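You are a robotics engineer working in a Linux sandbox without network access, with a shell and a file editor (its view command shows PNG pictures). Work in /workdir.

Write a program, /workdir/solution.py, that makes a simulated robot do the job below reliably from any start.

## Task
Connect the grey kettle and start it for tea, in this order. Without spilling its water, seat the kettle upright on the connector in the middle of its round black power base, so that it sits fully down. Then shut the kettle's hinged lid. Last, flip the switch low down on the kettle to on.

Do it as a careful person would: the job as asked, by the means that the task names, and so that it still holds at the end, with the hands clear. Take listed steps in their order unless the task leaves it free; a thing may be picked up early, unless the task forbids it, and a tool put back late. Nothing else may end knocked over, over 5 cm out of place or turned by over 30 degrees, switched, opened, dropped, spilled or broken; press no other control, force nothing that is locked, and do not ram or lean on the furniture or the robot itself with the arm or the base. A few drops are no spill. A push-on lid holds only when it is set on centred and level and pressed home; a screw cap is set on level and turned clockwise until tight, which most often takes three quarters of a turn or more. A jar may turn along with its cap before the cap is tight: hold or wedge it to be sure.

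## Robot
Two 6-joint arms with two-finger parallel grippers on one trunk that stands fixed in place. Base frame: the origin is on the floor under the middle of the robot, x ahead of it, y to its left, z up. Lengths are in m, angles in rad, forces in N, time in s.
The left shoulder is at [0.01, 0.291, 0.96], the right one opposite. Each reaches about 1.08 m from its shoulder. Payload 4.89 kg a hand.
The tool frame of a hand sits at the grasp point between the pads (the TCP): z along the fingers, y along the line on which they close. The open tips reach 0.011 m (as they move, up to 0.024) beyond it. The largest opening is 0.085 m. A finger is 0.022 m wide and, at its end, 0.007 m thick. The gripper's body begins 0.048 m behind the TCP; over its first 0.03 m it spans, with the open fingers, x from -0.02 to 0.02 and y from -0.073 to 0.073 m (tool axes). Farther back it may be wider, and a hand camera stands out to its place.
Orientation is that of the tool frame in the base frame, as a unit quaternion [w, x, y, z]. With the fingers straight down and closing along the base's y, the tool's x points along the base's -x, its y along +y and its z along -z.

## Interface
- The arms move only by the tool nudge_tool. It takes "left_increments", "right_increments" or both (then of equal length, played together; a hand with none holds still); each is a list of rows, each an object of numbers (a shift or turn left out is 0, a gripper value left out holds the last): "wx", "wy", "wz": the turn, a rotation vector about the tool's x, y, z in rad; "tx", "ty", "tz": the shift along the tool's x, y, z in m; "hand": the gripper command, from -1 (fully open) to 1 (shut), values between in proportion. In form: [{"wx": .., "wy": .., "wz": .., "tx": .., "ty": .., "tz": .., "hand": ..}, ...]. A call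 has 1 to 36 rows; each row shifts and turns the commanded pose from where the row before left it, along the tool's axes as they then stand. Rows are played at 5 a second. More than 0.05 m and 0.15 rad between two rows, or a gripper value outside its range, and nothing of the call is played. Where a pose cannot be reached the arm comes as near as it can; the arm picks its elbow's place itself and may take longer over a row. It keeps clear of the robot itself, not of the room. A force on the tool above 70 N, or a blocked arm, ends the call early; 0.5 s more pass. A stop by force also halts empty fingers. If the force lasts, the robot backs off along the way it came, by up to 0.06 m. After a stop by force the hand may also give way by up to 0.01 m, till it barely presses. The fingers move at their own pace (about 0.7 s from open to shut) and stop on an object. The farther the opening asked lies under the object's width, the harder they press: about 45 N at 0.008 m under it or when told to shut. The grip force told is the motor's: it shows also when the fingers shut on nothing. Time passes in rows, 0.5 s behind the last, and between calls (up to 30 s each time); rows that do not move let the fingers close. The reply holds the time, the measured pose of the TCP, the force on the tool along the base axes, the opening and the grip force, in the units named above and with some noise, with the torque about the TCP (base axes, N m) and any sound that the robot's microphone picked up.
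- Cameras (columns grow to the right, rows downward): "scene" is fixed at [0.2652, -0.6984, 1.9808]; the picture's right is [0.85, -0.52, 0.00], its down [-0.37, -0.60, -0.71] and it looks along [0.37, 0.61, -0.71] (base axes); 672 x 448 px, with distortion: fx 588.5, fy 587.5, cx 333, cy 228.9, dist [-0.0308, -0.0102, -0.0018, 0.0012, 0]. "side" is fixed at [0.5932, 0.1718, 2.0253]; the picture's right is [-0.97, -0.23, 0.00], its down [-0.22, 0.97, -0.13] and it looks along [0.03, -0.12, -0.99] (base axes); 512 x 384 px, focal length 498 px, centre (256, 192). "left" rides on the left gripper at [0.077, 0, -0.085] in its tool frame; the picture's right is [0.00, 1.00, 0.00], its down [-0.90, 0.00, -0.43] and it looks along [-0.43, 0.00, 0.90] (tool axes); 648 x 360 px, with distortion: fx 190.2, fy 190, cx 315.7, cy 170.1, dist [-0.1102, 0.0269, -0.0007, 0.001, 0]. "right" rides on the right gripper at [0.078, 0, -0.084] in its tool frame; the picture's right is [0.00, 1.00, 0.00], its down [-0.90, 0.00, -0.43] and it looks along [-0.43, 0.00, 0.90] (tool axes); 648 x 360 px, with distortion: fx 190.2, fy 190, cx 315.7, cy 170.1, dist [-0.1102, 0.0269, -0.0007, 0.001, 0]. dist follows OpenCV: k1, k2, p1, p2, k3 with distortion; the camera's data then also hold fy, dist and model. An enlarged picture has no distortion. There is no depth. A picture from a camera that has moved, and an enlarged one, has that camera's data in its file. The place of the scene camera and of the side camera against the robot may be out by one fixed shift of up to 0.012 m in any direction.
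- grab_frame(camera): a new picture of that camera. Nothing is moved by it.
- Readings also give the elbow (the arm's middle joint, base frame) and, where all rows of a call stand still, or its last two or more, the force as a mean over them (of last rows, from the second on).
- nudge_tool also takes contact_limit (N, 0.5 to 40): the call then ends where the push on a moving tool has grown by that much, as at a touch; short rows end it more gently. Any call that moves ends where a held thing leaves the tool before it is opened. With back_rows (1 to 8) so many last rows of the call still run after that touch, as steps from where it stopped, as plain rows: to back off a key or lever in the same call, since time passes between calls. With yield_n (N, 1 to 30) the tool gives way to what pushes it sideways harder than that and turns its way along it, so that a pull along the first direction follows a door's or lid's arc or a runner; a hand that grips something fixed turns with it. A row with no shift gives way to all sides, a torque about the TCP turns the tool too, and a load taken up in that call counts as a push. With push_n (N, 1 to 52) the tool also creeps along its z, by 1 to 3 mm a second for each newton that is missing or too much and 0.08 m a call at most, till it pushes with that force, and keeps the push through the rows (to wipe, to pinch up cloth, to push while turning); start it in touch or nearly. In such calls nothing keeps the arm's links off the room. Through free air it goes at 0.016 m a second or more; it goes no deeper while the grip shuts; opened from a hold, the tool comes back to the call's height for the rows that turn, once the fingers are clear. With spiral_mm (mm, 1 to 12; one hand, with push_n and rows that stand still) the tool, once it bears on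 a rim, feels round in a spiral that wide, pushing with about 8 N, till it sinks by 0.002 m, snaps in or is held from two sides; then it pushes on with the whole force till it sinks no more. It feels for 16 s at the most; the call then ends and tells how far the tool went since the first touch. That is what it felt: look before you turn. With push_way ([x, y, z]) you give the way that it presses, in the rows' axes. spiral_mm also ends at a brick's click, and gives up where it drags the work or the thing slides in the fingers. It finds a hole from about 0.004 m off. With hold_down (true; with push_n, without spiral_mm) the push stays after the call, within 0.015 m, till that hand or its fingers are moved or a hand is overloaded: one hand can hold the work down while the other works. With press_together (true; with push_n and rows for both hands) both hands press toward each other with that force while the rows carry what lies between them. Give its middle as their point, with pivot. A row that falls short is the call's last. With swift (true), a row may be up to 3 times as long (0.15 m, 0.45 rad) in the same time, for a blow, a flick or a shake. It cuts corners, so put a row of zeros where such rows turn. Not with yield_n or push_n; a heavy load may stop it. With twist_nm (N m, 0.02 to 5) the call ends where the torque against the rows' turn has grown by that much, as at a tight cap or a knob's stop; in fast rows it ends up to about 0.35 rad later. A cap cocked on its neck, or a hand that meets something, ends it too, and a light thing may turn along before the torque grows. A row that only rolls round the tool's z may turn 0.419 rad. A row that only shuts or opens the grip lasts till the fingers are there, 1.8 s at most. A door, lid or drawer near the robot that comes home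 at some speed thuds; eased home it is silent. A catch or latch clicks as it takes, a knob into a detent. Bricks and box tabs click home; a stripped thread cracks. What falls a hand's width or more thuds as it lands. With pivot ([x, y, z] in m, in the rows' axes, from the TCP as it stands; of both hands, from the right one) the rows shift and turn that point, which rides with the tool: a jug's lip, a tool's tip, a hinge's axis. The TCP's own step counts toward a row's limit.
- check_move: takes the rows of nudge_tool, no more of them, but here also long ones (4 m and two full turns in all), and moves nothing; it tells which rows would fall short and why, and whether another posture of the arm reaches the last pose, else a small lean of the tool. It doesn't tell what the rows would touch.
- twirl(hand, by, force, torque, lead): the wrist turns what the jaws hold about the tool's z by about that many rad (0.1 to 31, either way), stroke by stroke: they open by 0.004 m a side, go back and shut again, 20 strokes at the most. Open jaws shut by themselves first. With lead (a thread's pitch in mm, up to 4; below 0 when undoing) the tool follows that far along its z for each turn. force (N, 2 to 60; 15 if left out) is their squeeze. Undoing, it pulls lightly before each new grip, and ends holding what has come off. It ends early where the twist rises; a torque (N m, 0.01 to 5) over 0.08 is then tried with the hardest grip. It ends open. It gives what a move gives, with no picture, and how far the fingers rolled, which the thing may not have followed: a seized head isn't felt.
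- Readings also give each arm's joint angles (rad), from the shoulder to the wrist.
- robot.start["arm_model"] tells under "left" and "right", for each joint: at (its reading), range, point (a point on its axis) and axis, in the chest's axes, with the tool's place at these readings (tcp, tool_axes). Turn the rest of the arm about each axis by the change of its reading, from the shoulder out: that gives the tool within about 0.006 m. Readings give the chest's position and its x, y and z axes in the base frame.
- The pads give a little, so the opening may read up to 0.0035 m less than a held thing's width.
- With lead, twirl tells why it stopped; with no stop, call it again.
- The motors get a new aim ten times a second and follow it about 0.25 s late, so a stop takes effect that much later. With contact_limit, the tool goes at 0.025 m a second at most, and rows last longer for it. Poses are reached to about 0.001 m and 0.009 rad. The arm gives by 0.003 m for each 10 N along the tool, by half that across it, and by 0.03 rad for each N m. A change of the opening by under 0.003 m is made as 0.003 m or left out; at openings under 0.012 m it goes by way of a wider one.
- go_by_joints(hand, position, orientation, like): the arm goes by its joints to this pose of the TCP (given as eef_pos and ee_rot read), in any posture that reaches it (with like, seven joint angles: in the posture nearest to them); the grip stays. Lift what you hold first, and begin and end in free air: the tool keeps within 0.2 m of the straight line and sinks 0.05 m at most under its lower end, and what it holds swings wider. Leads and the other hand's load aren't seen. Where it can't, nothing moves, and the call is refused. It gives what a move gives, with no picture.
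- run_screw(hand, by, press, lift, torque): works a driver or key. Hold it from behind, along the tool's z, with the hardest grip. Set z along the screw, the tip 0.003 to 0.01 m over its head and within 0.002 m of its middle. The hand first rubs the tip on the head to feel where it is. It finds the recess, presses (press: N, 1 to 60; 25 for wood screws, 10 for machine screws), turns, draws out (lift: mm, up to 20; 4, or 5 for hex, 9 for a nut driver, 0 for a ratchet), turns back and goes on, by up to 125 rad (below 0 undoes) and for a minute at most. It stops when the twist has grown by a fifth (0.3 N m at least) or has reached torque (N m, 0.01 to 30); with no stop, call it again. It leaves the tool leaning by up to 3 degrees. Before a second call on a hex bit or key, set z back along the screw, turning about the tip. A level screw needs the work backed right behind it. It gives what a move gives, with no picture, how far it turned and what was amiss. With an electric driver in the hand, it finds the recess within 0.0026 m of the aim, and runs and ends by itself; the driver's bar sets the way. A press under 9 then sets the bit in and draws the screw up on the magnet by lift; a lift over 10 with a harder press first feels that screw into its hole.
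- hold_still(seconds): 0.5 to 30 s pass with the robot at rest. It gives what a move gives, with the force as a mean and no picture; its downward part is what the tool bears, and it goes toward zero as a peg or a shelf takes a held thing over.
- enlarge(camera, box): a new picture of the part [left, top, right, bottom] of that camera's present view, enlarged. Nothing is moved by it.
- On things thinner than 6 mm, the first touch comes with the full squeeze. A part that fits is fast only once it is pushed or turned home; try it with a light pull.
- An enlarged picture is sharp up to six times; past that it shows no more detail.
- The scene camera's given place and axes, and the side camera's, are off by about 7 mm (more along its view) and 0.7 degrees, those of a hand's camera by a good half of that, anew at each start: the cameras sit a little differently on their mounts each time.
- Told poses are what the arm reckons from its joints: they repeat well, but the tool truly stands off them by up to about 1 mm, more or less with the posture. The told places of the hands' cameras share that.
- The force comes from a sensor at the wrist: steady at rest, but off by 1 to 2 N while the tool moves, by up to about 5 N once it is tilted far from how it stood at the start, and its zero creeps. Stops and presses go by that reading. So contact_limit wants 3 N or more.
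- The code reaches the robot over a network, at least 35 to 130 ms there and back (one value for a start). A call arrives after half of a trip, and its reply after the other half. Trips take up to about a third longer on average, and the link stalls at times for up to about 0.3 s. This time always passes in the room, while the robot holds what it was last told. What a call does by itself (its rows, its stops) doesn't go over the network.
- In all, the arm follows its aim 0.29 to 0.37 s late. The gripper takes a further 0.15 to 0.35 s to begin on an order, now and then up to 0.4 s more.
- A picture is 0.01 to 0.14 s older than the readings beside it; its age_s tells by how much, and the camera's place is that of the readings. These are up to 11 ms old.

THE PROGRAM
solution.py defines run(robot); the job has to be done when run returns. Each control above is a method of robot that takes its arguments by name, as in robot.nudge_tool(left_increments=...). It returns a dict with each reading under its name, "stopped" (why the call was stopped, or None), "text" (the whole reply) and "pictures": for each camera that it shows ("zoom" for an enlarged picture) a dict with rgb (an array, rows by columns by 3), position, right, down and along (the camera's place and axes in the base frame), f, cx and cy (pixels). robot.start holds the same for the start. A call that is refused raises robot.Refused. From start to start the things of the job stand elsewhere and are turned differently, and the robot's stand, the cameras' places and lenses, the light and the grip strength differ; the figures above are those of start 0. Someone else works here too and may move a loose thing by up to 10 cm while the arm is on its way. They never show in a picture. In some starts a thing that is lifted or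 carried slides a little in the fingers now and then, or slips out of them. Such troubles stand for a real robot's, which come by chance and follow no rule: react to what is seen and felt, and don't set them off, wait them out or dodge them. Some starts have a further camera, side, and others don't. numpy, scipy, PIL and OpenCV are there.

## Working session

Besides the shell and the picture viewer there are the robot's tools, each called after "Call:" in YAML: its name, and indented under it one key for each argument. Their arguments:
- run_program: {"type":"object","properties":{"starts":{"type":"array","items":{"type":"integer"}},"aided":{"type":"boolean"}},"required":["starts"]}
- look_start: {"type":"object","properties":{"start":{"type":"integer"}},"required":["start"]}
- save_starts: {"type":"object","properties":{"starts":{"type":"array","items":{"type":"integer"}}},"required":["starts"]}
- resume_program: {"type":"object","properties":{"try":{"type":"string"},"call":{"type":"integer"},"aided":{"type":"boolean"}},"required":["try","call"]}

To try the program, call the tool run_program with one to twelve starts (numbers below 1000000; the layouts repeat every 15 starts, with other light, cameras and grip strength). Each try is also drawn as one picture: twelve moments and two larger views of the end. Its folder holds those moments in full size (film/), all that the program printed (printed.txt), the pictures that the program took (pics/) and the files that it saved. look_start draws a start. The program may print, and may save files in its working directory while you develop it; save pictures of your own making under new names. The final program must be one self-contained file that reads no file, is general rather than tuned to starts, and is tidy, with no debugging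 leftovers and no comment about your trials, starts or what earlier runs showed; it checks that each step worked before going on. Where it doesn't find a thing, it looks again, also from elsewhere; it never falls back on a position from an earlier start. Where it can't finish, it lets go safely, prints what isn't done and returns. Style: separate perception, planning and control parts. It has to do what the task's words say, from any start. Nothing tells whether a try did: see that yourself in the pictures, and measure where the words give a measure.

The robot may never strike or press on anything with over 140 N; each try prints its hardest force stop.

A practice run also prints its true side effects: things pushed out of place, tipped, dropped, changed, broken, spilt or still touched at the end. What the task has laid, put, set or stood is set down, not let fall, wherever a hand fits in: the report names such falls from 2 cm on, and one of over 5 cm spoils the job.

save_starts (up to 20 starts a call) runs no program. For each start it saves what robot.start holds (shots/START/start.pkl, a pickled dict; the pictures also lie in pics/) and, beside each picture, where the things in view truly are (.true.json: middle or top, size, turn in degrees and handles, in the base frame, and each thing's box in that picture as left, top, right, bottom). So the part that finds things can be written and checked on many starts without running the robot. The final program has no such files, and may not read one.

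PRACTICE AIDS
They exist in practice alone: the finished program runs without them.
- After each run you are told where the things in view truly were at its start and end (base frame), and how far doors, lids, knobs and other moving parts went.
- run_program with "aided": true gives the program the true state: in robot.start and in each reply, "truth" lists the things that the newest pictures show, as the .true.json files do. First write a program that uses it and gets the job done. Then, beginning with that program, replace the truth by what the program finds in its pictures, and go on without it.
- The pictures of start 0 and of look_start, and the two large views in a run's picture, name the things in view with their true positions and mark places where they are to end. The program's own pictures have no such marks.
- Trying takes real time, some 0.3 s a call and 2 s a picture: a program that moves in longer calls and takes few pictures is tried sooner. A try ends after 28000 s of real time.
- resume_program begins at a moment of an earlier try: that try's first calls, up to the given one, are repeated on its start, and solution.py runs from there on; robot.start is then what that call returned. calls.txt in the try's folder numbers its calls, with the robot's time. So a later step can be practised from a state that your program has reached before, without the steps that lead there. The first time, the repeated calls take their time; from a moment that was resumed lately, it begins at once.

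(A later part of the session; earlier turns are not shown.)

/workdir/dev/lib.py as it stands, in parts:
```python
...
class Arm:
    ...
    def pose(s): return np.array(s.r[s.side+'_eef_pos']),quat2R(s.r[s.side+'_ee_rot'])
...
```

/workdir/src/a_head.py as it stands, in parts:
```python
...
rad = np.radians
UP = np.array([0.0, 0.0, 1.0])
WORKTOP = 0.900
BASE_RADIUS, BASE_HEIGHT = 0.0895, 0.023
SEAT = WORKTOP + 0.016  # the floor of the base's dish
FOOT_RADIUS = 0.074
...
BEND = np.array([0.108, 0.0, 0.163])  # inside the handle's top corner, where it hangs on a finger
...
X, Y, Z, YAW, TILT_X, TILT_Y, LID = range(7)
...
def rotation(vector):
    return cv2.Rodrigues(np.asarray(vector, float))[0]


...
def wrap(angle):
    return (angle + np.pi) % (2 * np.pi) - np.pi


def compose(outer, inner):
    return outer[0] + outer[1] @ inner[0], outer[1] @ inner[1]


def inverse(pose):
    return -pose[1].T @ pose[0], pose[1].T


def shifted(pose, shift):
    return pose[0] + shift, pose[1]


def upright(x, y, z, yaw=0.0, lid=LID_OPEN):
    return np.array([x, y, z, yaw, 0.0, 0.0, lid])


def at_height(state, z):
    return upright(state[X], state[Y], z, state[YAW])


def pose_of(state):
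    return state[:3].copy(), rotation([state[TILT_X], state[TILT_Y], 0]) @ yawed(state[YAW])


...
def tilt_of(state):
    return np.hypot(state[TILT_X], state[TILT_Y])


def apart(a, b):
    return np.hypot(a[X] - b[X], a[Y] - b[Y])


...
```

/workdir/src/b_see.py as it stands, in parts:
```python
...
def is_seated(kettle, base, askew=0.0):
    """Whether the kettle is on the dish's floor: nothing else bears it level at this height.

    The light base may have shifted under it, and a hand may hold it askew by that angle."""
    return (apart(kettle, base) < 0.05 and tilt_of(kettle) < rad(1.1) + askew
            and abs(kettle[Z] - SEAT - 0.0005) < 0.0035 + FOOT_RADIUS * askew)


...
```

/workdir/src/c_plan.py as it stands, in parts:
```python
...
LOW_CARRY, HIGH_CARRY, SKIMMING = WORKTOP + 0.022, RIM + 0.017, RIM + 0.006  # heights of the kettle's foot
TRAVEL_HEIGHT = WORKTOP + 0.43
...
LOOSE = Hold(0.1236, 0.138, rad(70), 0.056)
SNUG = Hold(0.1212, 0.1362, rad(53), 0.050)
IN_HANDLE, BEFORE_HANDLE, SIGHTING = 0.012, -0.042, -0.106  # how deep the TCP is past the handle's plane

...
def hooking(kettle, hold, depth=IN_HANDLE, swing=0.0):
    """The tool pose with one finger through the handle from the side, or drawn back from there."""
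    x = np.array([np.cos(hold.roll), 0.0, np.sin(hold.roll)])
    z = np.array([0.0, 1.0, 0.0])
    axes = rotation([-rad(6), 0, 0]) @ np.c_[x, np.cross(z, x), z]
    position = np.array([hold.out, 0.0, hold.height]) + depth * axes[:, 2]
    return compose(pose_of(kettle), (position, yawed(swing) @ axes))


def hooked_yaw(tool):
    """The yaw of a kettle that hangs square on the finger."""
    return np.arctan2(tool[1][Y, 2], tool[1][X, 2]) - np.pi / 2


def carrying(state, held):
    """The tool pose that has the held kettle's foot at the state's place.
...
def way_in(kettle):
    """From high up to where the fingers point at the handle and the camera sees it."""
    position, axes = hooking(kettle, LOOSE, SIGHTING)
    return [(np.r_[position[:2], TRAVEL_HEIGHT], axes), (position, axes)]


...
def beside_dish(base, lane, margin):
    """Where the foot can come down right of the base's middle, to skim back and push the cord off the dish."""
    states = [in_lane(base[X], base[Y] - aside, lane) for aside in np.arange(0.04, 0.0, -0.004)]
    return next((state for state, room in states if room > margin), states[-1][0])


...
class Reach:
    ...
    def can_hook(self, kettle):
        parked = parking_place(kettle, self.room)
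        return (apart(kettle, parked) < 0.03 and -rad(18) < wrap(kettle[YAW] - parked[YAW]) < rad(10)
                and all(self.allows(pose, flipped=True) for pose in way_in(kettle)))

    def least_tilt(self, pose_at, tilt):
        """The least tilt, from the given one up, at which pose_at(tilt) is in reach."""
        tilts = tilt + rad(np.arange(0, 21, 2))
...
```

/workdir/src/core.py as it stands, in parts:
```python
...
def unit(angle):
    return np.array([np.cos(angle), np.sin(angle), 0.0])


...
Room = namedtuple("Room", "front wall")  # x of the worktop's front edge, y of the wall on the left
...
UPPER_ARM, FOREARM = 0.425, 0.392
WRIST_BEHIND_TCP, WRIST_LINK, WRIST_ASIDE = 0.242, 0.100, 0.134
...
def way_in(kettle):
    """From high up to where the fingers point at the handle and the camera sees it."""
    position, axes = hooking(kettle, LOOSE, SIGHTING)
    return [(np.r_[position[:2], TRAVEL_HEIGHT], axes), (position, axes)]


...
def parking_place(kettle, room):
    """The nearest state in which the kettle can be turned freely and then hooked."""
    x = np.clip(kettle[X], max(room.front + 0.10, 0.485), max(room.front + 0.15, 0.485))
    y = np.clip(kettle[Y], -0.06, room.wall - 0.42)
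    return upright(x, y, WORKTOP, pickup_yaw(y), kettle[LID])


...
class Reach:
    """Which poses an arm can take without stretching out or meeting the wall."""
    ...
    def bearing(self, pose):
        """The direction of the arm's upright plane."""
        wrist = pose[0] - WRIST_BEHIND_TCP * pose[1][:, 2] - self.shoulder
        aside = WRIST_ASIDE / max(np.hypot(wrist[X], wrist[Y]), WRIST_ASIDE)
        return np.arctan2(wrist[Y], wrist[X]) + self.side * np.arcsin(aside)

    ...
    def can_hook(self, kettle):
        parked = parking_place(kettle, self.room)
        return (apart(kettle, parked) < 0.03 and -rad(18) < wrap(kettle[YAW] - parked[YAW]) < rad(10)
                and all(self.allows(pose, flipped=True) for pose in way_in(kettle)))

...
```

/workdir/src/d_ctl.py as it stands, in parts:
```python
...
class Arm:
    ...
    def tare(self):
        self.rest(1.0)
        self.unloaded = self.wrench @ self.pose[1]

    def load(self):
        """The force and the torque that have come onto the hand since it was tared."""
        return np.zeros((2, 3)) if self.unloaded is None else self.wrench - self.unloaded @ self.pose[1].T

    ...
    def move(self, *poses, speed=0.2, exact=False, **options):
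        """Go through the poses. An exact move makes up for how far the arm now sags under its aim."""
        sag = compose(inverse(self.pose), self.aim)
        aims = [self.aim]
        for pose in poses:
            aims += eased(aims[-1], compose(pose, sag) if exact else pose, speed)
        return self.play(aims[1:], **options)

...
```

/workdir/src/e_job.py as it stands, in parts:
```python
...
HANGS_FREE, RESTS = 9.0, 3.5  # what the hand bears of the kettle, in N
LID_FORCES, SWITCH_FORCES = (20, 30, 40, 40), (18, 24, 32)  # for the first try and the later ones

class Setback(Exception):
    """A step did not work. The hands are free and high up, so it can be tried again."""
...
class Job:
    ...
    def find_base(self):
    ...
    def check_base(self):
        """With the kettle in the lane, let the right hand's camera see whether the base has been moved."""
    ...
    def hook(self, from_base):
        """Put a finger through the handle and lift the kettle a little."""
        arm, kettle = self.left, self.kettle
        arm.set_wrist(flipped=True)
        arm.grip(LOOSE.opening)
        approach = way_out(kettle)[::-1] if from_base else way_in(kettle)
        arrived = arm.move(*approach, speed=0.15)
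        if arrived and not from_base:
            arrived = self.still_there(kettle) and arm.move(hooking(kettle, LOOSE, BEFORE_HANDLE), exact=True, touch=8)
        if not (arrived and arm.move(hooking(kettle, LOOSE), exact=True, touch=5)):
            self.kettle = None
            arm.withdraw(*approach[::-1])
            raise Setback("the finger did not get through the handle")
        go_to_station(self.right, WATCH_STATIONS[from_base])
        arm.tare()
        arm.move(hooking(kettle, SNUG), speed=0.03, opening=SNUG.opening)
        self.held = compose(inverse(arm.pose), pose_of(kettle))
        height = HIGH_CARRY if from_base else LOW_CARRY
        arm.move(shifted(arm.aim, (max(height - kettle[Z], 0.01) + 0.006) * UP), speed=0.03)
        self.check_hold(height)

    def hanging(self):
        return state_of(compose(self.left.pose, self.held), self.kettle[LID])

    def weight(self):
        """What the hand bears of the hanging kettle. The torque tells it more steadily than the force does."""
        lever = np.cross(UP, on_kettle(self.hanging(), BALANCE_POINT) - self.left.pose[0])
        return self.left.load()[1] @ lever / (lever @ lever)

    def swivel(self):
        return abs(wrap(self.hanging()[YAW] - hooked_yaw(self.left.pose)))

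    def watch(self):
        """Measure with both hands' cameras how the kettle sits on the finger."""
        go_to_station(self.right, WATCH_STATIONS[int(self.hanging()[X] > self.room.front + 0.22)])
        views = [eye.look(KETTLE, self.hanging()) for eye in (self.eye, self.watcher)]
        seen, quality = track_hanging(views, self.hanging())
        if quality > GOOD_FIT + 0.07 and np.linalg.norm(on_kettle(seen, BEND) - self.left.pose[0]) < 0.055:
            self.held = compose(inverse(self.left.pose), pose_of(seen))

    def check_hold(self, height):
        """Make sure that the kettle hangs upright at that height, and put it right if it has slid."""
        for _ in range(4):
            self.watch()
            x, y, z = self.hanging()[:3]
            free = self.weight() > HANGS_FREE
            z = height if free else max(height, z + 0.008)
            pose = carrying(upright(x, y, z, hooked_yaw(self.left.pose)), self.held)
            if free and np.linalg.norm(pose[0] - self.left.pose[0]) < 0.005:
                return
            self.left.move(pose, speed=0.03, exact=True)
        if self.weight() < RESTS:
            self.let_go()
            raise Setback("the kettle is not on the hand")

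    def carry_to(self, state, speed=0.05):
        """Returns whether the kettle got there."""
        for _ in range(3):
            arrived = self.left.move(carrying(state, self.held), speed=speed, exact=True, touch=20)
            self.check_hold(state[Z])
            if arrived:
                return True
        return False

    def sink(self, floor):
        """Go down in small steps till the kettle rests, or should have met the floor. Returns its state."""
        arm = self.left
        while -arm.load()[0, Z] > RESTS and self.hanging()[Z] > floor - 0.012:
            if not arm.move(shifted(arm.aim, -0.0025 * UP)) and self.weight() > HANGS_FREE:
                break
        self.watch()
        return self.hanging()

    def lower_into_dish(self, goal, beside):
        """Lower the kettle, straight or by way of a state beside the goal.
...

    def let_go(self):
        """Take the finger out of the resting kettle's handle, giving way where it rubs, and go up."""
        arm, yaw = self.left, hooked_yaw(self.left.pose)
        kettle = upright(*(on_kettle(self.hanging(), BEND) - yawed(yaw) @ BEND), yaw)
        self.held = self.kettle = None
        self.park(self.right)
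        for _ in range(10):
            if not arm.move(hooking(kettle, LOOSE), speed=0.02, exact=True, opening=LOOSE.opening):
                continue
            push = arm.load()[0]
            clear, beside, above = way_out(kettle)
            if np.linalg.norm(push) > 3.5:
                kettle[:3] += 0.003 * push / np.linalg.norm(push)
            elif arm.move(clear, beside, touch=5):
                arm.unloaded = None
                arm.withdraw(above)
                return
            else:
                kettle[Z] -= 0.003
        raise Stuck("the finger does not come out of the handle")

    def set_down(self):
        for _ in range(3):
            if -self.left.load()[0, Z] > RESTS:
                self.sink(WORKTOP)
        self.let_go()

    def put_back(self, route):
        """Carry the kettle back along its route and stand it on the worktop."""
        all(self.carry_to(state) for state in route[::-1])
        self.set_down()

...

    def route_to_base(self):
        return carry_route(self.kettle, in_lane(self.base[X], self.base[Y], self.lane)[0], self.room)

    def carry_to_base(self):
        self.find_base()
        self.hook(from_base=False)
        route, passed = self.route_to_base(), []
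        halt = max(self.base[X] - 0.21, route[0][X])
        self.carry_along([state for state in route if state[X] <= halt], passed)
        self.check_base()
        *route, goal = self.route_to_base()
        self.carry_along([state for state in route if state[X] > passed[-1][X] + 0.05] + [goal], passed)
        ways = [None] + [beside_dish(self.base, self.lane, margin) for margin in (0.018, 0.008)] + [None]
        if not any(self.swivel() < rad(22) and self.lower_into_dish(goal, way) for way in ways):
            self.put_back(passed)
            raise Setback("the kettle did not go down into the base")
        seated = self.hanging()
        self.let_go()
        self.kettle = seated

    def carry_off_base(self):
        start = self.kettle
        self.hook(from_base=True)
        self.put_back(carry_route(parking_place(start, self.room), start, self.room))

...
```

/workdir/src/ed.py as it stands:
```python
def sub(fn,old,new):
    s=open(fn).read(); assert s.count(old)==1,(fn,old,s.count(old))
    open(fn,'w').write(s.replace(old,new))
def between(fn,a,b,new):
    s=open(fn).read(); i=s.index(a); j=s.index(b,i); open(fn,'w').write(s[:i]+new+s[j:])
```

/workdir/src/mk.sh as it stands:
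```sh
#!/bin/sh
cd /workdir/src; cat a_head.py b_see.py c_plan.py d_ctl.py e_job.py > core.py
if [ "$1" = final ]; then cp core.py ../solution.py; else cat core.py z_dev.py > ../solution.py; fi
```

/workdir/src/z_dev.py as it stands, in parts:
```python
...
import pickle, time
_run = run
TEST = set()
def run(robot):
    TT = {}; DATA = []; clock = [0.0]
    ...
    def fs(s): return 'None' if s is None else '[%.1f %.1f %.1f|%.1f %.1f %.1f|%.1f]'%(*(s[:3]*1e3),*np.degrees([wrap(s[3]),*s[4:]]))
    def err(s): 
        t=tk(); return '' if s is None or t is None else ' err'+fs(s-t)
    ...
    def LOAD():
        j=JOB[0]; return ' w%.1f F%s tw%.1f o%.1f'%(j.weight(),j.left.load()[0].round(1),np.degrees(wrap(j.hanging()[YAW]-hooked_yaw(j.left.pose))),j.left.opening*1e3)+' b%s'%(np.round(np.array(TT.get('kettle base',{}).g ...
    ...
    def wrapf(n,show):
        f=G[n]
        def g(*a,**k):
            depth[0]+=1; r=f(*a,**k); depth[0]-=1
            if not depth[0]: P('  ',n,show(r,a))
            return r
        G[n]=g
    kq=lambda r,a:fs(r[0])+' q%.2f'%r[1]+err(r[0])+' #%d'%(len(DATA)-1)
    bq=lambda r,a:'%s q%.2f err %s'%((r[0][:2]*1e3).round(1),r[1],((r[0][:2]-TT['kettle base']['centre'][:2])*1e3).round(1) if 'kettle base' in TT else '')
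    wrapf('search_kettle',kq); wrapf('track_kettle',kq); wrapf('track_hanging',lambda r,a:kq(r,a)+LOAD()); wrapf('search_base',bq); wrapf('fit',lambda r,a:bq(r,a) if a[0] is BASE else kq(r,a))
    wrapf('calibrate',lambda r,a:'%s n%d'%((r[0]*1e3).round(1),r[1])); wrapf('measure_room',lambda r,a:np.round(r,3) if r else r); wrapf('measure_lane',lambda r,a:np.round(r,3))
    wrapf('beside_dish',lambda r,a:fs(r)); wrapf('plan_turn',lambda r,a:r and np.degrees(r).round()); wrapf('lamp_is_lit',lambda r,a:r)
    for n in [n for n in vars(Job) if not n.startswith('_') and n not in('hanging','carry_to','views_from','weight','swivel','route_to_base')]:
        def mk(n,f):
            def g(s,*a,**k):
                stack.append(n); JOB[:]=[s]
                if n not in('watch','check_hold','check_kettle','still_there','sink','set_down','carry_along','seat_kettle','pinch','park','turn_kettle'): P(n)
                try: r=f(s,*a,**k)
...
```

```bash
cd /workdir/src && mkdir -p ../bak3 && cp a_head.py b_see.py c_plan.py d_ctl.py e_job.py z_dev.py ../bak3/ && python3 - <<'EOF'
from ed import *
sub('c_plan.py','''    axes = rotation([-rad(6), 0, 0]) @ np.c_[x, np.cross(z, x), z]''','''    axes = rotation([FINGER_RISE, 0, 0]) @ np.c_[x, np.cross(z, x), z]''')
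sub('c_plan.py','''IN_HANDLE, BEFORE_HANDLE, SIGHTING =''','''FINGER_RISE = rad(-6)
IN_HANDLE, BEFORE_HANDLE, SIGHTING =''')
sub('e_job.py','''LID_FORCES, SWITCH''','''SLIGHT_SWIVEL, UNSAFE_SWIVEL = rad(6), rad(25)  # of the kettle between the fingers
LID_FORCES, SWITCH''')
between('e_job.py','''        arm.tare()
''','''    def hanging(self):''','''        arm.tare()
        self.lift(kettle, HIGH_CARRY if from_base else LOW_CARRY)

    def lift(self, kettle, height):
        """From the loose hold, brace the handle and raise the kettle's foot to that height."""
        arm = self.left
        arm.move(hooking(kettle, SNUG), speed=0.03, opening=SNUG.opening)
        self.held = compose(inverse(arm.pose), pose_of(kettle))
        arm.move(shifted(arm.aim, (max(height - kettle[Z], 0.01) + 0.006) * UP), speed=0.03)
        self.check_hold(height)

    def square_up(self):
        """Loosen the hold on the resting kettle and turn the hand square to its handle. Returns its state."""
        arm, resting = self.left, self.hanging()
        kettle = at_height(resting, resting[Z] - FOOT_RADIUS * tilt_of(resting))
        for _ in range(4):
            arm.move(hooking(kettle, LOOSE), speed=0.02, exact=True, opening=LOOSE.opening)
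            self.held = compose(inverse(arm.pose), pose_of(kettle))
            self.watch()
            kettle = self.hanging()
            if np.linalg.norm(hooking(kettle, LOOSE)[0] - arm.pose[0]) < 0.004 and abs(self.swivel()) < rad(3):
                break
        return kettle

''')
sub('e_job.py','''        return abs(wrap(self.hanging()[YAW] - hooked_yaw(self.left.pose)))''','''        return wrap(self.hanging()[YAW] - hooked_yaw(self.left.pose))''')
sub('e_job.py','''            self.watch()
            x, y, z = self.hanging()[:3]
''','''            self.watch()
            if abs(self.swivel()) > UNSAFE_SWIVEL:  # any correction in the air would make it swivel on
                return
            x, y, z = self.hanging()[:3]
''')
sub('e_job.py','''            arrived = self.left.move(carrying(state, self.held), speed=speed, exact=True, touch=20)
''','''            headed = upright(*state[:3], state[YAW] - np.clip(self.swivel(), -rad(15), rad(15)))
            arrived = self.left.move(carrying(headed, self.held), speed=speed, exact=True, touch=20)
''')
between('e_job.py','''        for _ in range(3):
            if apart(self.hanging(), goal) > 0.003:''','''    def let_go''','''        for _ in range(3):
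            if apart(self.hanging(), goal) > 0.003 and abs(self.swivel()) < UNSAFE_SWIVEL:
                self.carry_to(at_height(goal, height), speed=0.02)
        resting = self.sink(SEAT)
        if is_seated(resting, goal, askew=rad(1.9 if self.weight() > 2 * RESTS else 0.4)):
            return True
        if abs(self.swivel()) < SLIGHT_SWIVEL:
            self.left.move(shifted(self.left.aim, 0.02 * UP), speed=0.02)
            self.check_hold(HIGH_CARRY)
            return False
        resting = self.square_up()
        if is_seated(resting, goal, askew=rad(0.4)):
            return True
        self.lift(resting, HIGH_CARRY)
        return False

''')
between('e_job.py','''    def put_back(self, route):''','''    def route_to_base''','''    def renew_hold(self, state):
        """Stand the swivelled kettle on the worktop under that state and take it up afresh."""
        if abs(self.swivel()) < UNSAFE_SWIVEL:
            self.carry_to(state, speed=0.03)
        self.sink(WORKTOP)
        self.lift(self.square_up(), state[Z])

    def carry_along(self, route, passed):
        """Carry the kettle through the route's states, adding them to those passed. Returns whether it got through."""
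        for state in route:
            if not self.carry_to(state):
                return False
            passed.append(state)
            if abs(self.swivel()) > SLIGHT_SWIVEL and apart(state, self.base) > BASE_RADIUS + FOOT_RADIUS + 0.015:
                self.renew_hold(state)
        return True

    def put_back(self, route):
        """Carry the kettle back along its route and stand it on the worktop."""
        self.carry_along(route[::-1], [])
        self.set_down()

''')
between('e_job.py','''    def carry_to_base(self):''','''    def carry_off_base''','''    def bring_over_base(self, passed):
        """Carry the kettle along its route, with another look at the base before the last stretch."""
        route = self.route_to_base()
        halt = max(self.base[X] - 0.21, route[0][X])
        if not self.carry_along([state for state in route if state[X] <= halt], passed):
            return False
        self.check_base()
        *route, goal = self.route_to_base()
        return self.carry_along([state for state in route if state[X] > passed[-1][X] + 0.05] + [goal], passed)

    def carry_to_base(self):
        self.find_base()
        self.hook(from_base=False)
        passed = []
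        if not self.bring_over_base(passed):
            self.put_back(passed)
            raise Setback("the kettle met something on its way")
        ways = [None] + [beside_dish(self.base, self.lane, margin) for margin in (0.018, 0.008)] + [None]
        if not any(self.lower_into_dish(passed[-1], way) for way in ways):
            self.put_back(passed)
            raise Setback("the kettle did not go down into the base")
        seated = self.hanging()
        self.let_go()
        self.kettle = seated

''')
# dev log: show the swivel and the handle's place on the finger as just measured
sub('z_dev.py',"""    wrapf('search_kettle',kq);""","""    def HL(r):
        j=JOB[0]; h=compose(inverse(j.left.pose),pose_of(r[0])); z=lambda p:compose(h,(np.array(p),np.eye(3)))[0][2]*1e3
        return fs(r[0])+' q%.2f'%r[1]+' tw%.1f bz%.0f mz%.0f w%.1f Fz%.0f o%.1f'%(np.degrees(wrap(r[0][YAW]-hooked_yaw(j.left.pose))),z(BEND),z([0.125,0,0.12]),j.weight(),j.left.load()[0][2],j.left.opening*1e3)+' b%s'%(np.round(np.array(TT.get('kettle base',{}).get('centre',[0,0])[:2])*1e3).astype(int))+err(r[0])
    wrapf('search_kettle',kq);""")
sub('z_dev.py',"lambda r,a:kq(r,a)+LOAD()","lambda r,a:HL(r)")
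sub('z_dev.py',"_run = run\n","_run = run\nFINGER_RISE = rad(-6)\n")
EOF
sed -i "s/^FINGER_RISE = rad(-6)$/FINGER_RISE = rad(3)/" z_dev.py; ./mk.sh; python3 -c "import core"; grep -n FINGER_RISE ../solution.py; grep -n "^FLIPPED" ../solution.py
```

```text
522:FINGER_RISE = rad(-6)
541:    axes = rotation([FINGER_RISE, 0, 0]) @ np.c_[x, np.cross(z, x), z]
1347:FINGER_RISE = rad(3)
727:FLIPPED = hooking(upright(0.49, 0.15, WORKTOP + 0.34, rad(-135)), LOOSE), [0.0, -0.4, 0.0, 1.5, -0.4, -0.8, -0.6]
```

Call:
run_program:
  starts: [300,186,302,309]
  aided: true

```text
start 300: the program ran to its end; ended at 344 s after 218 calls; force stops 0; side effects: none; picture: runs/036_start300/film.png
truly, at the start (base frame, m): kettle middle [0.604, -0.012, 0.998], turned 163.0 degrees; kettle base middle [0.974, 0.189, 0.911], turned 50.0 degrees; kettle lid middle [0.583, -0.006, 1.156], turned to 82.0 degrees (shut 0.0, open 82.0); kettle switch middle [0.609, 0.087, 0.922], turned to 0.0 degrees (shut 0.0, open 14.0)
truly, at the end (base frame, m): kettle middle [0.949, 0.172, 1.014], turned -144.0 degrees; kettle base middle [0.98, 0.193, 0.911], turned 43.0 degrees; kettle lid middle [0.972, 0.188, 1.115], turned to -0.0 degrees (shut 0.0, open 82.0); kettle switch middle [0.874, 0.236, 0.929], turned to 14.0 degrees (shut 0.0, open 14.0)
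truly, parts that move: kettle lid turns from 0 (shut) to 82 (open) degrees: 82 at the start, -0 to 82 on the way, -0 at the end; kettle switch turns from 0 (shut) to 14 (open) degrees: 0 at the start, 0 to 14 on the way, 14 at the end; sandwich press lid turns from 0 (shut) to 100 (open) degrees: -0 at the start, -0 to -0 on the way, -0 at the end; kitchen scale tare button slides from 0 (shut) to 2 (open) mm: -0 at the start, -0 to -0 on the way, -0 at the end; top drawer slides from 0 (shut) to 475 (open) mm: 0 at the start, 0 to 0 on the way, 0 at the end; sandwich press switch turns from -7 (shut) to 7 (open) degrees: -7 at the start, -7 to -7 on the way, -7 at the end; toaster lever slides from 0 (shut) to 76 (open) mm: -0 at the start, -0 to -0 on the way, -0 at the end; toaster browning dial turns from 0 (shut) to 250 (open) degrees: 100 at the start, 100 to 100 on the way, 100 at the end
The kettle is seated, shut and on.

start 186: the program ran to its end; ended at 288 s after 168 calls; force stops 0; side effects: none; picture: runs/036_start186/film.png
truly, at the start (base frame, m): kettle middle [0.489, 0.04, 0.998], turned -38.0 degrees; kettle base middle [0.867, 0.251, 0.911], turned -116.0 degrees; kettle lid middle [0.506, 0.027, 1.156], turned to 82.0 degrees (shut 0.0, open 82.0); kettle switch middle [0.449, -0.051, 0.922], turned to 0.0 degrees (shut 0.0, open 14.0)
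truly, at the end (base frame, m): kettle middle [0.848, 0.228, 1.014], turned -127.0 degrees; kettle base middle [0.867, 0.251, 0.911], turned -116.0 degrees; kettle lid middle [0.865, 0.25, 1.115], turned to -0.0 degrees (shut 0.0, open 82.0); kettle switch middle [0.757, 0.266, 0.929], turned to 14.0 degrees (shut 0.0, open 14.0)
truly, parts that move: kettle lid turns from 0 (shut) to 82 (open) degrees: 82 at the start, -0 to 82 on the way, -0 at the end; kettle switch turns from 0 (shut) to 14 (open) degrees: 0 at the start, 0 to 14 on the way, 14 at the end; toaster lever slides from 0 (shut) to 76 (open) mm: -0 at the start, -0 to -0 on the way, -0 at the end; sandwich press switch turns from -7 (shut) to 7 (open) degrees: -7 at the start, -7 to -7 on the way, -7 at the end; sandwich press lid turns from 0 (shut) to 100 (open) degrees: -0 at the start, -0 to -0 on the way, -0 at the end; kitchen scale tare button slides from 0 (shut) to 2 (open) mm: -0 at the start, -0 to -0 on the way, -0 at the end; top drawer slides from 0 (shut) to 475 (open) mm: 0 at the start, 0 to 0 on the way, 0 at the end; toaster browning dial turns from 0 (shut) to 250 (open) degrees: 100 at the start, 100 to 100 on the way, 100 at the end
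The kettle is seated, shut and on.

start 302: the program ran to its end; ended at 291 s after 169 calls; force stops 0; side effects: none; picture: runs/036_start302/film.png
truly, at the start (base frame, m): kettle middle [0.579, 0.176, 0.998], turned -19.0 degrees; kettle base middle [0.925, 0.19, 0.911], turned 64.0 degrees; kettle lid middle [0.6, 0.17, 1.156], turned to 82.0 degrees (shut 0.0, open 82.0); kettle switch middle [0.569, 0.077, 0.922], turned to 0.0 degrees (shut 0.0, open 14.0)
truly, at the end (base frame, m): kettle middle [0.9, 0.17, 1.014], turned -143.0 degrees; kettle base middle [0.925, 0.19, 0.911], turned 64.0 degrees; kettle lid middle [0.923, 0.186, 1.115], turned to -0.0 degrees (shut 0.0, open 82.0); kettle switch middle [0.824, 0.233, 0.929], turned to 14.0 degrees (shut 0.0, open 14.0)
truly, parts that move: kettle lid turns from 0 (shut) to 82 (open) degrees: 82 at the start, -0 to 82 on the way, -0 at the end; kettle switch turns from 0 (shut) to 14 (open) degrees: 0 at the start, 0 to 14 on the way, 14 at the end; toaster lever slides from 0 (shut) to 76 (open) mm: -0 at the start, -0 to -0 on the way, -0 at the end; sandwich press lid turns from 0 (shut) to 100 (open) degrees: -0 at the start, -0 to -0 on the way, -0 at the end; sandwich press switch turns from -7 (shut) to 7 (open) degrees: -7 at the start, -7 to -7 on the way, -7 at the end; toaster browning dial turns from 0 (shut) to 250 (open) degrees: 100 at the start, 100 to 100 on the way, 100 at the end; toaster cancel button slides from 0 (shut) to 2 (open) mm: -0 at the start, -0 to -0 on the way, -0 at the end
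The kettle is seated, shut and on.

start 309: the program ran to its end; ended at 334 s after 207 calls; force stops 0; side effects: none; picture: runs/036_start309/film.png
truly, at the start (base frame, m): kettle middle [0.577, 0.149, 0.998], turned 97.0 degrees; kettle base middle [0.84, 0.261, 0.911], turned 4.0 degrees; kettle lid middle [0.574, 0.171, 1.156], turned to 82.0 degrees (shut 0.0, open 82.0); kettle switch middle [0.671, 0.184, 0.922], turned to 0.0 degrees (shut 0.0, open 14.0)
truly, at the end (base frame, m): kettle middle [0.479, 0.091, 0.998], turned -113.0 degrees; kettle base middle [0.84, 0.261, 0.911], turned 4.0 degrees; kettle lid middle [0.471, 0.071, 1.156], turned to 81.9 degrees (shut 0.0, open 82.0); kettle switch middle [0.38, 0.107, 0.922], turned to 0.0 degrees (shut 0.0, open 14.0)
truly, parts that move: kettle lid turns from 0 (shut) to 82 (open) degrees: 82 at the start, 81.8 to 82 on the way, 81.9 at the end; kettle switch turns from 0 (shut) to 14 (open) degrees: 0 at the start, 0 to 0 on the way, 0 at the end; toaster lever slides from 0 (shut) to 76 (open) mm: -0 at the start, -0 to -0 on the way, -0 at the end; toaster browning dial turns from 0 (shut) to 250 (open) degrees: 100 at the start, 100 to 100 on the way, 100 at the end; sandwich press lid turns from 0 (shut) to 100 (open) degrees: -0 at the start, -0 to -0 on the way, -0 at the end
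Not done: seat the kettle on its base; shut the lid; switch the kettle on
```

```bash
cd /workdir; cat > th.sh <<'EOF'
#!/bin/sh
# th.sh RUN : the carry, briefly
sed -n "/ hook/,/shut_lid/p" /workdir/runs/$1/log.txt | grep -vE "beside_dish|check_base| fit |bring_over|carry_along|track_kettle|inspect|shut_lid| lift$" | sed -E 's/ err\[.*//; s/track_hanging //; s/\|8[0-9.]*\]/]/; s/\|0\.[0-9]\]/]/; s/stopped in row//; s/\(left hand\): //; s/; the commanded.* F/ F/; s/([0-9]{2,})\.[0-9]/\1/g; s/  +/ /g' | cut -c1-110
EOF
chmod +x th.sh; for r in 300 186 302; do echo "== $r"; ./th.sh 036_start$r; done; echo == 309; cut -c1-140 runs/036_start309/log.txt | head -24
```

```text
== 300
 93 hook
124 stop: 8 the held thing left the tool F [0.3, -0.7, 1.9]
124 stop: 1 the held thing left the tool F [0.2, -0.6, 2.3]
126 [590 -23 901|-137 0.2 -0.2] q0.81 tw0.7 bz-11 mz-13 w0.7 Fz0 o50 b[974 189]
131 [586 -31 916|-138 -2.5 2.7] q0.84 tw-0.5 bz-12 mz-14 w12 Fz-13 o53 b[974 189]
135 [587 -31 923|-138 0.2 -0.6] q0.83 tw-0.3 bz-12 mz-14 w12 Fz-13 o53 b[974 189]
139 [581 -25 922|-138 -0.1 -0.1] q0.83 tw-0.3 bz-12 mz-14 w12 Fz-13 o53 b[974 189]
146 [588 69 919|-140 2.1 3.4] q0.85 tw-14 bz-13 mz-23 w12 Fz-13 o55 b[974 189]
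146 renew_hold
152 [581 80 921|-127 2.2 4.2] q0.83 tw-15 bz-13 mz-23 w12 Fz-13 o54 b[974 189]
168 [588 80 903|-126 1.2 -0.1] q0.85 tw-14 bz-16 mz-23 w8.8 Fz-1 o54 b[974 189]
168 square_up
175 [588 80 902|-126 0.6 -0.3] q0.85 tw0.9 bz-10 mz-12 w-0.2 Fz0 o56 b[974 189]
182 [591 80 928|-127 0.8 -0.7] q0.83 tw-0.8 bz-11 mz-14 w12 Fz-12 o51 b[974 189]
185 [590 80 922|-126 -0.2 -0.3] q0.86 tw-0.2 bz-11 mz-13 w12 Fz-13 o51 b[974 189]
193 [581 186 921|-115 -0.3 0.2] q0.88 tw-0.8 bz-11 mz-13 w12 Fz-12 o51 b[974 189]
201 [678 187 923|-134 -0.6 0.2] q0.88 tw-0.8 bz-11 mz-13 w13 Fz-13 o51 b[974 189]
209 [776 188 939|-144 -0.5 -0.0] q0.83 tw-0.2 bz-11 mz-13 w13 Fz-13 o51 b[974 189]
217 [874 172 934|-159 2.0 4.7] q0.77 tw-14 bz-13 mz-23 w12 Fz-14 o56 b[974 189]
221 [873 172 940|-159 3.3 2.4] q0.78 tw-14 bz-14 mz-23 w13 Fz-14 o56 b[974 189]
230 [971 187 939|-145 2.7 3.2] q0.74 tw-14 bz-14 mz-24 w12 Fz-13 o56 b[980 193]
230 lower_into_dish
239 [971 186 930|-145 2.4 3.6] q0.74 tw-14 bz-14 mz-24 w19 Fz4 o55 b[980 193]
239 square_up
246 [974 188 918|-144 -0.2 -0.4] q0.77 tw0.9 bz-10 mz-12 w0.7 Fz-1 o56 b[980 193]
251 [975 188 917|-144 0.3 -0.2] q0.80 tw-0.6 bz-9 mz-12 w-0.1 Fz1 o55 b[980 193]
251 let_go
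267 left at [974 190 915|-144 -0.1 0.2]
== 186
 95 hook
127 [489 54 919|-119 -2.7 1.1] q0.81 tw0.5 bz-6 mz-8 w13 Fz-14 o50 b[867 251]
131 [489 53 921|-119 -0.2 -0.3] q0.79 tw0.7 bz-6 mz-8 w13 Fz-14 o51 b[867 251]
136 [488 61 922|-119 -0.2 -0.1] q0.79 tw0.7 bz-6 mz-8 w13 Fz-8 o51 b[867 251]
142 [489 153 922|-112 -0.3 -0.4] q0.81 tw1.2 bz-5 mz-7 w13 Fz-8 o51 b[867 251]
149 [490 249 922|-105 -0.1 -0.6] q0.81 tw0.8 bz-6 mz-7 w13 Fz-7 o51 b[867 251]
159 [618 254 939|-124 1.8 -1.6] q0.81 tw-0.4 bz-7 mz-9 w13 Fz-14 o50 b[867 251]
163 [616 254 932|-123 -0.5 -0.6] q0.79 tw0.3 bz-7 mz-8 w13 Fz-15 o50 b[867 251]
172 [742 249 940|-127 -0.5 -0.2] q0.75 tw0.2 bz-8 mz-10 w13 Fz-14 o50 b[867 251]
180 [866 248 938|-127 -0.6 0.1] q0.74 tw-0.2 bz-9 mz-11 w13 Fz-14 o50 b[867 251]
180 lower_into_dish
195 stop: 3 the held thing left the tool F [-1.1, 0.5, 0.3]
198 [865 250 917|-127 -0.2 0.6] q0.76 tw0.2 bz-8 mz-11 w1.0 Fz-1 o48 b[867 251]
198 let_go
199 stop: 1 the held thing left the tool F [-1.0, -1.2, 0.8]
211 left at [866 253 916|-126 0.1 0.1]
== 302
 96 hook
128 [534 167 923|-102 -1.6 0.1] q0.88 tw-0.1 bz-10 mz-12 w12 Fz-14 o51 b[925 190]
132 [535 167 922|-103 -0.2 -0.1] q0.89 tw-0.1 bz-10 mz-12 w12 Fz-8 o51 b[925 190]
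136 [532 171 922|-102 0.0 0.0] q0.89 tw-0.3 bz-10 mz-12 w12 Fz-8 o51 b[925 190]
141 [532 189 921|-113 -0.4 -0.2] q0.82 tw0.1 bz-10 mz-12 w13 Fz-8 o50 b[925 190]
149 [632 189 926|-133 -0.2 -0.2] q0.83 tw-0.6 bz-10 mz-12 w13 Fz-7 o50 b[925 190]
157 [733 193 947|-143 1.5 -2.2] q0.85 tw-0.6 bz-10 mz-13 w13 Fz-13 o50 b[925 190]
161 [733 194 940|-143 -0.2 -0.2] q0.81 tw-0.6 bz-10 mz-13 w13 Fz-13 o50 b[925 190]
168 [824 189 940|-143 -0.1 0.2] q0.77 tw-0.8 bz-11 mz-13 w13 Fz-13 o50 b[925 190]
175 [923 189 939|-142 -0.3 -0.4] q0.74 tw-0.8 bz-11 mz-13 w13 Fz-13 o50 b[925 190]
175 lower_into_dish
192 stop: 3 the held thing left the tool F [2.0, 0.5, 3.8]
194 [924 190 918|-143 0.3 -0.2] q0.80 tw-1.9 bz-11 mz-14 w0.1 Fz1 o50 b[925 190]
194 let_go
212 left at [925 189 916|-143 0.2 0.1]
== 309
  0.0 survey
 28.0    calibrate [ 6.3  3.  -3.  -5.7 -2.5  2.9] n418
 28.0    measure_room [0.34  0.592]
 40.7    calibrate [-0.7 -1.9  1.   4.9  3.9  1.9] n268
 45.1    search_kettle [581.3 118.4 900.0|96.7 0.0 0.0|82.0] q0.78 err[0.4 0.3 0.1|0.3 -0.1 0.0|0.0] #6
 45.1    plan_turn [-83. -83.  68.]
 45.1 pinch_and_turn
 45.1    plan_turn [-83. -83.  68.]
 53.1    track_kettle [581.3 118.5 900.0|96.5 0.0 0.0|82.0] q0.94 err[0.4 0.4 0.1|0.1 -0.1 0.0|0.0] #7
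 57.4    track_kettle [581.5 118.3 900.0|96.5 0.0 0.0|82.0] q0.95 err[0.7 0.2 0.1|0.1 -0.1 0.0|0.0] #8
 63.3    width 0.0238
 87.5    track_kettle [493.6 117.9 900.0|-114.3 0.0 0.0|82.0] q0.94 err[0.9 0.8 0.1|-0.1 -0.0 -0.1|0.1] #9
 87.5    plan_turn [66. 66. 68.]
 87.5 pinch_and_turn
 87.5    plan_turn [66. 66. 68.]
 91.2    track_kettle [493.8 117.9 900.0|-114.3 0.0 0.0|82.0] q0.93 err[1.1 0.8 0.1|-0.1 -0.0 -0.1|0.1] #10
 95.4    track_kettle [493.8 117.6 900.0|-114.2 0.0 0.0|82.0] q0.96 err[1.1 0.5 0.1|-0.1 -0.0 -0.1|0.1] #11
101.2    width 0.0238
108.5    track_kettle [492.6 117.7 900.0|-113.8 0.0 0.0|82.0] q0.97 err[0.5 0.2 -0.1|-0.0 -0.1 -0.0|0.2] #12
108.5    plan_turn [66. 66. 68.]
108.5 pinch_and_turn
108.5    plan_turn [66. 66. 68.]
112.2    track_kettle [492.8 117.9 900.0|-113.8 0.0 0.0|82.0] q0.95 err[0.7 0.5 -0.1|-0.0 -0.1 -0.0|0.2] #13
116.5    track_kettle [492.7 118.0 900.0|-113.8 0.0 0.0|82.0] q0.97 err[0.6 0.5 -0.1|0.0 -0.1 -0.0|0.2] #14
```

```bash
cd /workdir/src; cat > t_hk.py <<'EOF'
import core
from core import *
import pickle
S=pickle.load(open('/workdir/shots/0/start.pkl','rb'))
sh=np.array(S['chest position'])+np.array(S['arm_model']['left']['point'][0])@np.array(S['chest axes']); print(sh)
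def parts(r,pose):
    forward, normal = unit(r.bearing(pose)), unit(r.bearing(pose) + np.pi / 2)
    link = np.cross(pose[1][:, 2], normal)
    fe = (pose[0] - WRIST_BEHIND_TCP * pose[1][:, 2] + WRIST_LINK * link / np.linalg.norm(link)+ r.side * WRIST_ASIDE * normal) - r.shoulder
    span=np.linalg.norm(fe)
    rise = (np.arctan2(fe[Z], fe @ forward)+ np.arccos(min(1.0, (UPPER_ARM ** 2 + span ** 2 - FOREARM ** 2) / (2 * UPPER_ARM * span))))
    el=UPPER_ARM*np.cos(rise)*forward
    return round(span,3), round(np.degrees(rise)), round(r.shoulder[Y]+fe[Y],3), round(r.shoulder[Y]+el[Y],3), round(np.degrees(r.bearing(pose)))
for pitch in(-6,0,3):
    core.FINGER_RISE=rad(pitch)
    for front in(0.34,0.39,0.44):
        room=Room(front,0.592); r=Reach(sh,room); out=[]
        for x in(0.4,0.7):
            s=''
            for y in np.arange(-0.06,0.18,0.02):
                p=parking_place(upright(x,y,WORKTOP),room); s+='#' if r.can_hook(p) else '.'
            out.append(s)
        print(pitch,front,out)
    room=Room(0.34,0.592); r=Reach(sh,room)
    for y in (0.118,0.17): 
        p=parking_place(upright(.49,y,WORKTOP),room); print('  ',y,[parts(r,q) for q in way_in(p)])
EOF
python3 t_hk.py | sed 's/np.float64//g'
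```

```text
[0.060184 0.419988 0.9601  ]
-6 0.34 ['############', '############']
-6 0.39 ['############', '############']
-6 0.44 ['############', '############']
   0.118 [((0.565), 105, (0.209), (0.505), -51), ((0.347), 98, (0.209), (0.466), -51)]
   0.17 [((0.565), 105, (0.21), (0.504), -50), ((0.347), 98, (0.21), (0.465), -50)]
0 0.34 ['############', '############']
0 0.39 ['############', '############']
0 0.44 ['############', '############']
   0.118 [((0.537), 107, (0.219), (0.518), -51), ((0.315), 96, (0.219), (0.456), -51)]
   0.17 [((0.537), 107, (0.22), (0.518), -50), ((0.315), 96, (0.22), (0.456), -50)]
3 0.34 ['#####.......', '########....']
3 0.39 ['########....', '############']
3 0.44 ['############', '############']
   0.118 [((0.523), 108, (0.223), (0.524), -51), ((0.3), 95, (0.223), (0.447), -51)]
   0.17 [((0.523), 108, (0.225), (0.524), -50), ((0.3), 95, (0.225), (0.448), -50)]
```

```bash
cd /workdir/src && python3 - <<'EOF'
from ed import *
sub('c_plan.py','FINGER_RISE = rad(-6)','FINGER_RISE = rad(3)  # so that a sliding handle moves away from the fingertip')
sub('c_plan.py','''[(np.r_[position[:2], TRAVEL_HEIGHT], axes), (position, axes)]''','''[(np.r_[position[:2], TRAVEL_HEIGHT + 0.04], axes), (position, axes)]''')
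sub('d_ctl.py','''WORKTOP + 0.34, rad(-135)''','''WORKTOP + 0.38, rad(-135)''')
sub('c_plan.py','''        parked = parking_place(kettle, self.room)
        return (apart(kettle, parked) < 0.03 and -rad(18) < wrap(kettle[YAW] - parked[YAW]) < rad(10)
''','''        parked = parking_place(kettle, self.room)
        off, askew = apart(kettle, parked), wrap(kettle[YAW] - parked[YAW])
        if off < 0.008 and abs(askew) < rad(4):
            return True
        return (off < 0.03 and -rad(18) < askew < rad(10)
''')
sub('z_dev.py',"FINGER_RISE = rad(3)\n","SLIGHT_SWIVEL = rad(24)\n")
EOF
./mk.sh; sed -i 's/for pitch in(-6,0,3)/for pitch in(3,6)/' t_hk.py; python3 t_hk.py | sed 's/np.float64//g'
```

```text
[0.060184 0.419988 0.9601  ]
3 0.34 ['############', '############']
3 0.39 ['############', '############']
3 0.44 ['############', '############']
   0.118 [((0.558), 107, (0.223), (0.518), -51), ((0.3), 95, (0.223), (0.447), -51)]
   0.17 [((0.558), 107, (0.225), (0.518), -50), ((0.3), 95, (0.225), (0.448), -50)]
6 0.34 ['############', '############']
6 0.39 ['############', '############']
6 0.44 ['############', '############']
   0.118 [((0.544), 108, (0.227), (0.524), -51), ((0.286), 93, (0.227), (0.436), -51)]
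   0.17 [((0.544), 109, (0.23), (0.524), -50), ((0.285), 93, (0.23), (0.437), -50)]
```

Call:
run_program:
  starts: [300,309,188,307,175]
  aided: true

```text
start 300: the program ran to its end; ended at 97 s after 55 calls; force stops 0; side effects: none; picture: runs/037_start300/film.png
truly, at the start (base frame, m): kettle middle [0.604, -0.012, 0.998], turned 163.0 degrees; kettle base middle [0.974, 0.189, 0.911], turned 50.0 degrees; kettle lid middle [0.583, -0.006, 1.156], turned to 82.0 degrees (shut 0.0, open 82.0); kettle switch middle [0.609, 0.087, 0.922], turned to 0.0 degrees (shut 0.0, open 14.0)
truly, at the end (base frame, m): kettle middle [0.567, -0.045, 0.998], turned -137.0 degrees; kettle base middle [0.974, 0.189, 0.911], turned 50.0 degrees; kettle lid middle [0.551, -0.06, 1.156], turned to 81.8 degrees (shut 0.0, open 82.0); kettle switch middle [0.483, 0.009, 0.922], turned to 0.0 degrees (shut 0.0, open 14.0)
truly, parts that move: kettle lid turns from 0 (shut) to 82 (open) degrees: 82 at the start, 81.8 to 82 on the way, 81.8 at the end; kettle switch turns from 0 (shut) to 14 (open) degrees: 0 at the start, 0 to 0 on the way, 0 at the end; sandwich press lid turns from 0 (shut) to 100 (open) degrees: -0 at the start, -0 to -0 on the way, -0 at the end; kitchen scale tare button slides from 0 (shut) to 2 (open) mm: -0 at the start, -0 to -0 on the way, -0 at the end; top drawer slides from 0 (shut) to 475 (open) mm: 0 at the start, 0 to 0 on the way, 0 at the end; sandwich press switch turns from -7 (shut) to 7 (open) degrees: -7 at the start, -7 to -7 on the way, -7 at the end; toaster lever slides from 0 (shut) to 76 (open) mm: -0 at the start, -0 to -0 on the way, -0 at the end; toaster browning dial turns from 0 (shut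) to 250 (open) degrees: 100 at the start, 100 to 100 on the way, 100 at the end
Giving up: Refused('it found no way there; nothing moved')
Not done: seat the kettle on its base; shut the lid; switch the kettle on

start 309: the program ran to its end; ended at 110 s after 55 calls; force stops 0; side effects: none; picture: runs/037_start309/film.png
truly, at the start (base frame, m): kettle middle [0.577, 0.149, 0.998], turned 97.0 degrees; kettle base middle [0.84, 0.261, 0.911], turned 4.0 degrees; kettle lid middle [0.574, 0.171, 1.156], turned to 82.0 degrees (shut 0.0, open 82.0); kettle switch middle [0.671, 0.184, 0.922], turned to 0.0 degrees (shut 0.0, open 14.0)
truly, at the end (base frame, m): kettle middle [0.481, 0.088, 0.998], turned -114.0 degrees; kettle base middle [0.84, 0.261, 0.911], turned 4.0 degrees; kettle lid middle [0.473, 0.068, 1.156], turned to 82.0 degrees (shut 0.0, open 82.0); kettle switch middle [0.383, 0.106, 0.922], turned to 0.0 degrees (shut 0.0, open 14.0)
truly, parts that move: kettle lid turns from 0 (shut) to 82 (open) degrees: 82 at the start, 81.9 to 82 on the way, 82 at the end; kettle switch turns from 0 (shut) to 14 (open) degrees: 0 at the start, 0 to 0 on the way, 0 at the end; toaster lever slides from 0 (shut) to 76 (open) mm: -0 at the start, -0 to -0 on the way, -0 at the end; sandwich press lid turns from 0 (shut) to 100 (open) degrees: -0 at the start, -0 to -0 on the way, -0 at the end; toaster browning dial turns from 0 (shut) to 250 (open) degrees: 100 at the start, 100 to 100 on the way, 100 at the end; toaster cancel button slides from 0 (shut) to 2 (open) mm: -0 at the start, -0 to -0 on the way, -0 at the end
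Giving up: Refused('it found no way there; nothing moved')
Not done: seat the kettle on its base; shut the lid; switch the kettle on

start 188: the program ran to its end; ended at 104 s after 55 calls; force stops 0; side effects: none; picture: runs/037_start188/film.png
truly, at the start (base frame, m): kettle middle [0.558, -0.051, 0.998], turned 130.0 degrees; kettle base middle [1.004, 0.243, 0.911], turned -36.0 degrees; kettle lid middle [0.543, -0.034, 1.156], turned to 82.0 degrees (shut 0.0, open 82.0); kettle switch middle [0.617, 0.029, 0.922], turned to 0.0 degrees (shut 0.0, open 14.0)
truly, at the end (base frame, m): kettle middle [0.556, -0.082, 0.998], turned -145.0 degrees; kettle base middle [1.004, 0.243, 0.911], turned -36.0 degrees; kettle lid middle [0.539, -0.095, 1.156], turned to 81.8 degrees (shut 0.0, open 82.0); kettle switch middle [0.48, -0.017, 0.922], turned to 0.0 degrees (shut 0.0, open 14.0)
truly, parts that move: kettle lid turns from 0 (shut) to 82 (open) degrees: 82 at the start, 81.8 to 82 on the way, 81.8 at the end; kettle switch turns from 0 (shut) to 14 (open) degrees: 0 at the start, 0 to 0 on the way, 0 at the end; sandwich press switch turns from -7 (shut) to 7 (open) degrees: -7 at the start, -7 to -7 on the way, -7 at the end; sandwich press lid turns from 0 (shut) to 100 (open) degrees: -0 at the start, -0 to -0 on the way, -0 at the end; top drawer slides from 0 (shut) to 475 (open) mm: 0 at the start, 0 to 0 on the way, 0 at the end; toaster lever slides from 0 (shut) to 76 (open) mm: -0 at the start, -0 to -0 on the way, -0 at the end; toaster browning dial turns from 0 (shut) to 250 (open) degrees: 100 at the start, 100 to 100 on the way, 100 at the end
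Giving up: Refused('it found no way there; nothing moved')
Not done: seat the kettle on its base; shut the lid; switch the kettle on

start 307: the program ran to its end; ended at 94 s after 55 calls; force stops 0; side effects: none; picture: runs/037_start307/film.png
truly, at the start (base frame, m): kettle middle [0.475, 0.04, 0.998], turned -86.0 degrees; kettle base middle [0.95, 0.255, 0.911], turned 96.0 degrees; kettle lid middle [0.477, 0.018, 1.156], turned to 82.0 degrees (shut 0.0, open 82.0); kettle switch middle [0.38, 0.009, 0.922], turned to 0.0 degrees (shut 0.0, open 14.0)
truly, at the end (base frame, m): kettle middle [0.463, 0.046, 0.998], turned -115.0 degrees; kettle base middle [0.95, 0.255, 0.911], turned 96.0 degrees; kettle lid middle [0.455, 0.027, 1.156], turned to 81.9 degrees (shut 0.0, open 82.0); kettle switch middle [0.366, 0.065, 0.922], turned to 0.0 degrees (shut 0.0, open 14.0)
truly, parts that move: kettle lid turns from 0 (shut) to 82 (open) degrees: 82 at the start, 81.9 to 82 on the way, 81.9 at the end; kettle switch turns from 0 (shut) to 14 (open) degrees: 0 at the start, 0 to 0 on the way, 0 at the end; toaster lever slides from 0 (shut) to 76 (open) mm: -0 at the start, -0 to -0 on the way, -0 at the end; sandwich press switch turns from -7 (shut) to 7 (open) degrees: -7 at the start, -7 to -7 on the way, -7 at the end; sandwich press lid turns from 0 (shut) to 100 (open) degrees: -0 at the start, -0 to -0 on the way, -0 at the end; top drawer slides from 0 (shut) to 475 (open) mm: 0 at the start, 0 to 0 on the way, 0 at the end; toaster browning dial turns from 0 (shut) to 250 (open) degrees: 100 at the start, 100 to 100 on the way, 100 at the end
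Giving up: Refused('it found no way there; nothing moved')
Not done: seat the kettle on its base; shut the lid; switch the kettle on

start 175: the program ran to its end; ended at 103 s after 55 calls; force stops 0; side effects: none; picture: runs/037_start175/film.png
truly, at the start (base frame, m): kettle middle [0.59, 0.108, 0.998], turned 110.0 degrees; kettle base middle [0.969, 0.219, 0.911], turned 83.0 degrees; kettle lid middle [0.582, 0.129, 1.156], turned to 82.0 degrees (shut 0.0, open 82.0); kettle switch middle [0.673, 0.164, 0.922], turned to 0.0 degrees (shut 0.0, open 14.0)
truly, at the end (base frame, m): kettle middle [0.526, 0.05, 0.998], turned -121.0 degrees; kettle base middle [0.969, 0.219, 0.911], turned 83.0 degrees; kettle lid middle [0.515, 0.031, 1.156], turned to 81.9 degrees (shut 0.0, open 82.0); kettle switch middle [0.431, 0.079, 0.922], turned to 0.0 degrees (shut 0.0, open 14.0)
truly, parts that move: kettle lid turns from 0 (shut) to 82 (open) degrees: 82 at the start, 81.9 to 82 on the way, 81.9 at the end; kettle switch turns from 0 (shut) to 14 (open) degrees: 0 at the start, 0 to 0 on the way, 0 at the end; toaster lever slides from 0 (shut) to 76 (open) mm: -0 at the start, -0 to -0 on the way, -0 at the end; toaster browning dial turns from 0 (shut) to 250 (open) degrees: 100 at the start, 100 to 100 on the way, 100 at the end; sandwich press lid turns from 0 (shut) to 100 (open) degrees: -0 at the start, -0 to -0 on the way, -0 at the end; top drawer slides from 0 (shut) to 475 (open) mm: 0 at the start, 0 to 0 on the way, 0 at the end; sandwich press switch turns from -7 (shut) to 7 (open) degrees: -7 at the start, -7 to -7 on the way, -7 at the end
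Giving up: Refused('it found no way there; nothing moved')
Not done: seat the kettle on its base; shut the lid; switch the kettle on
```

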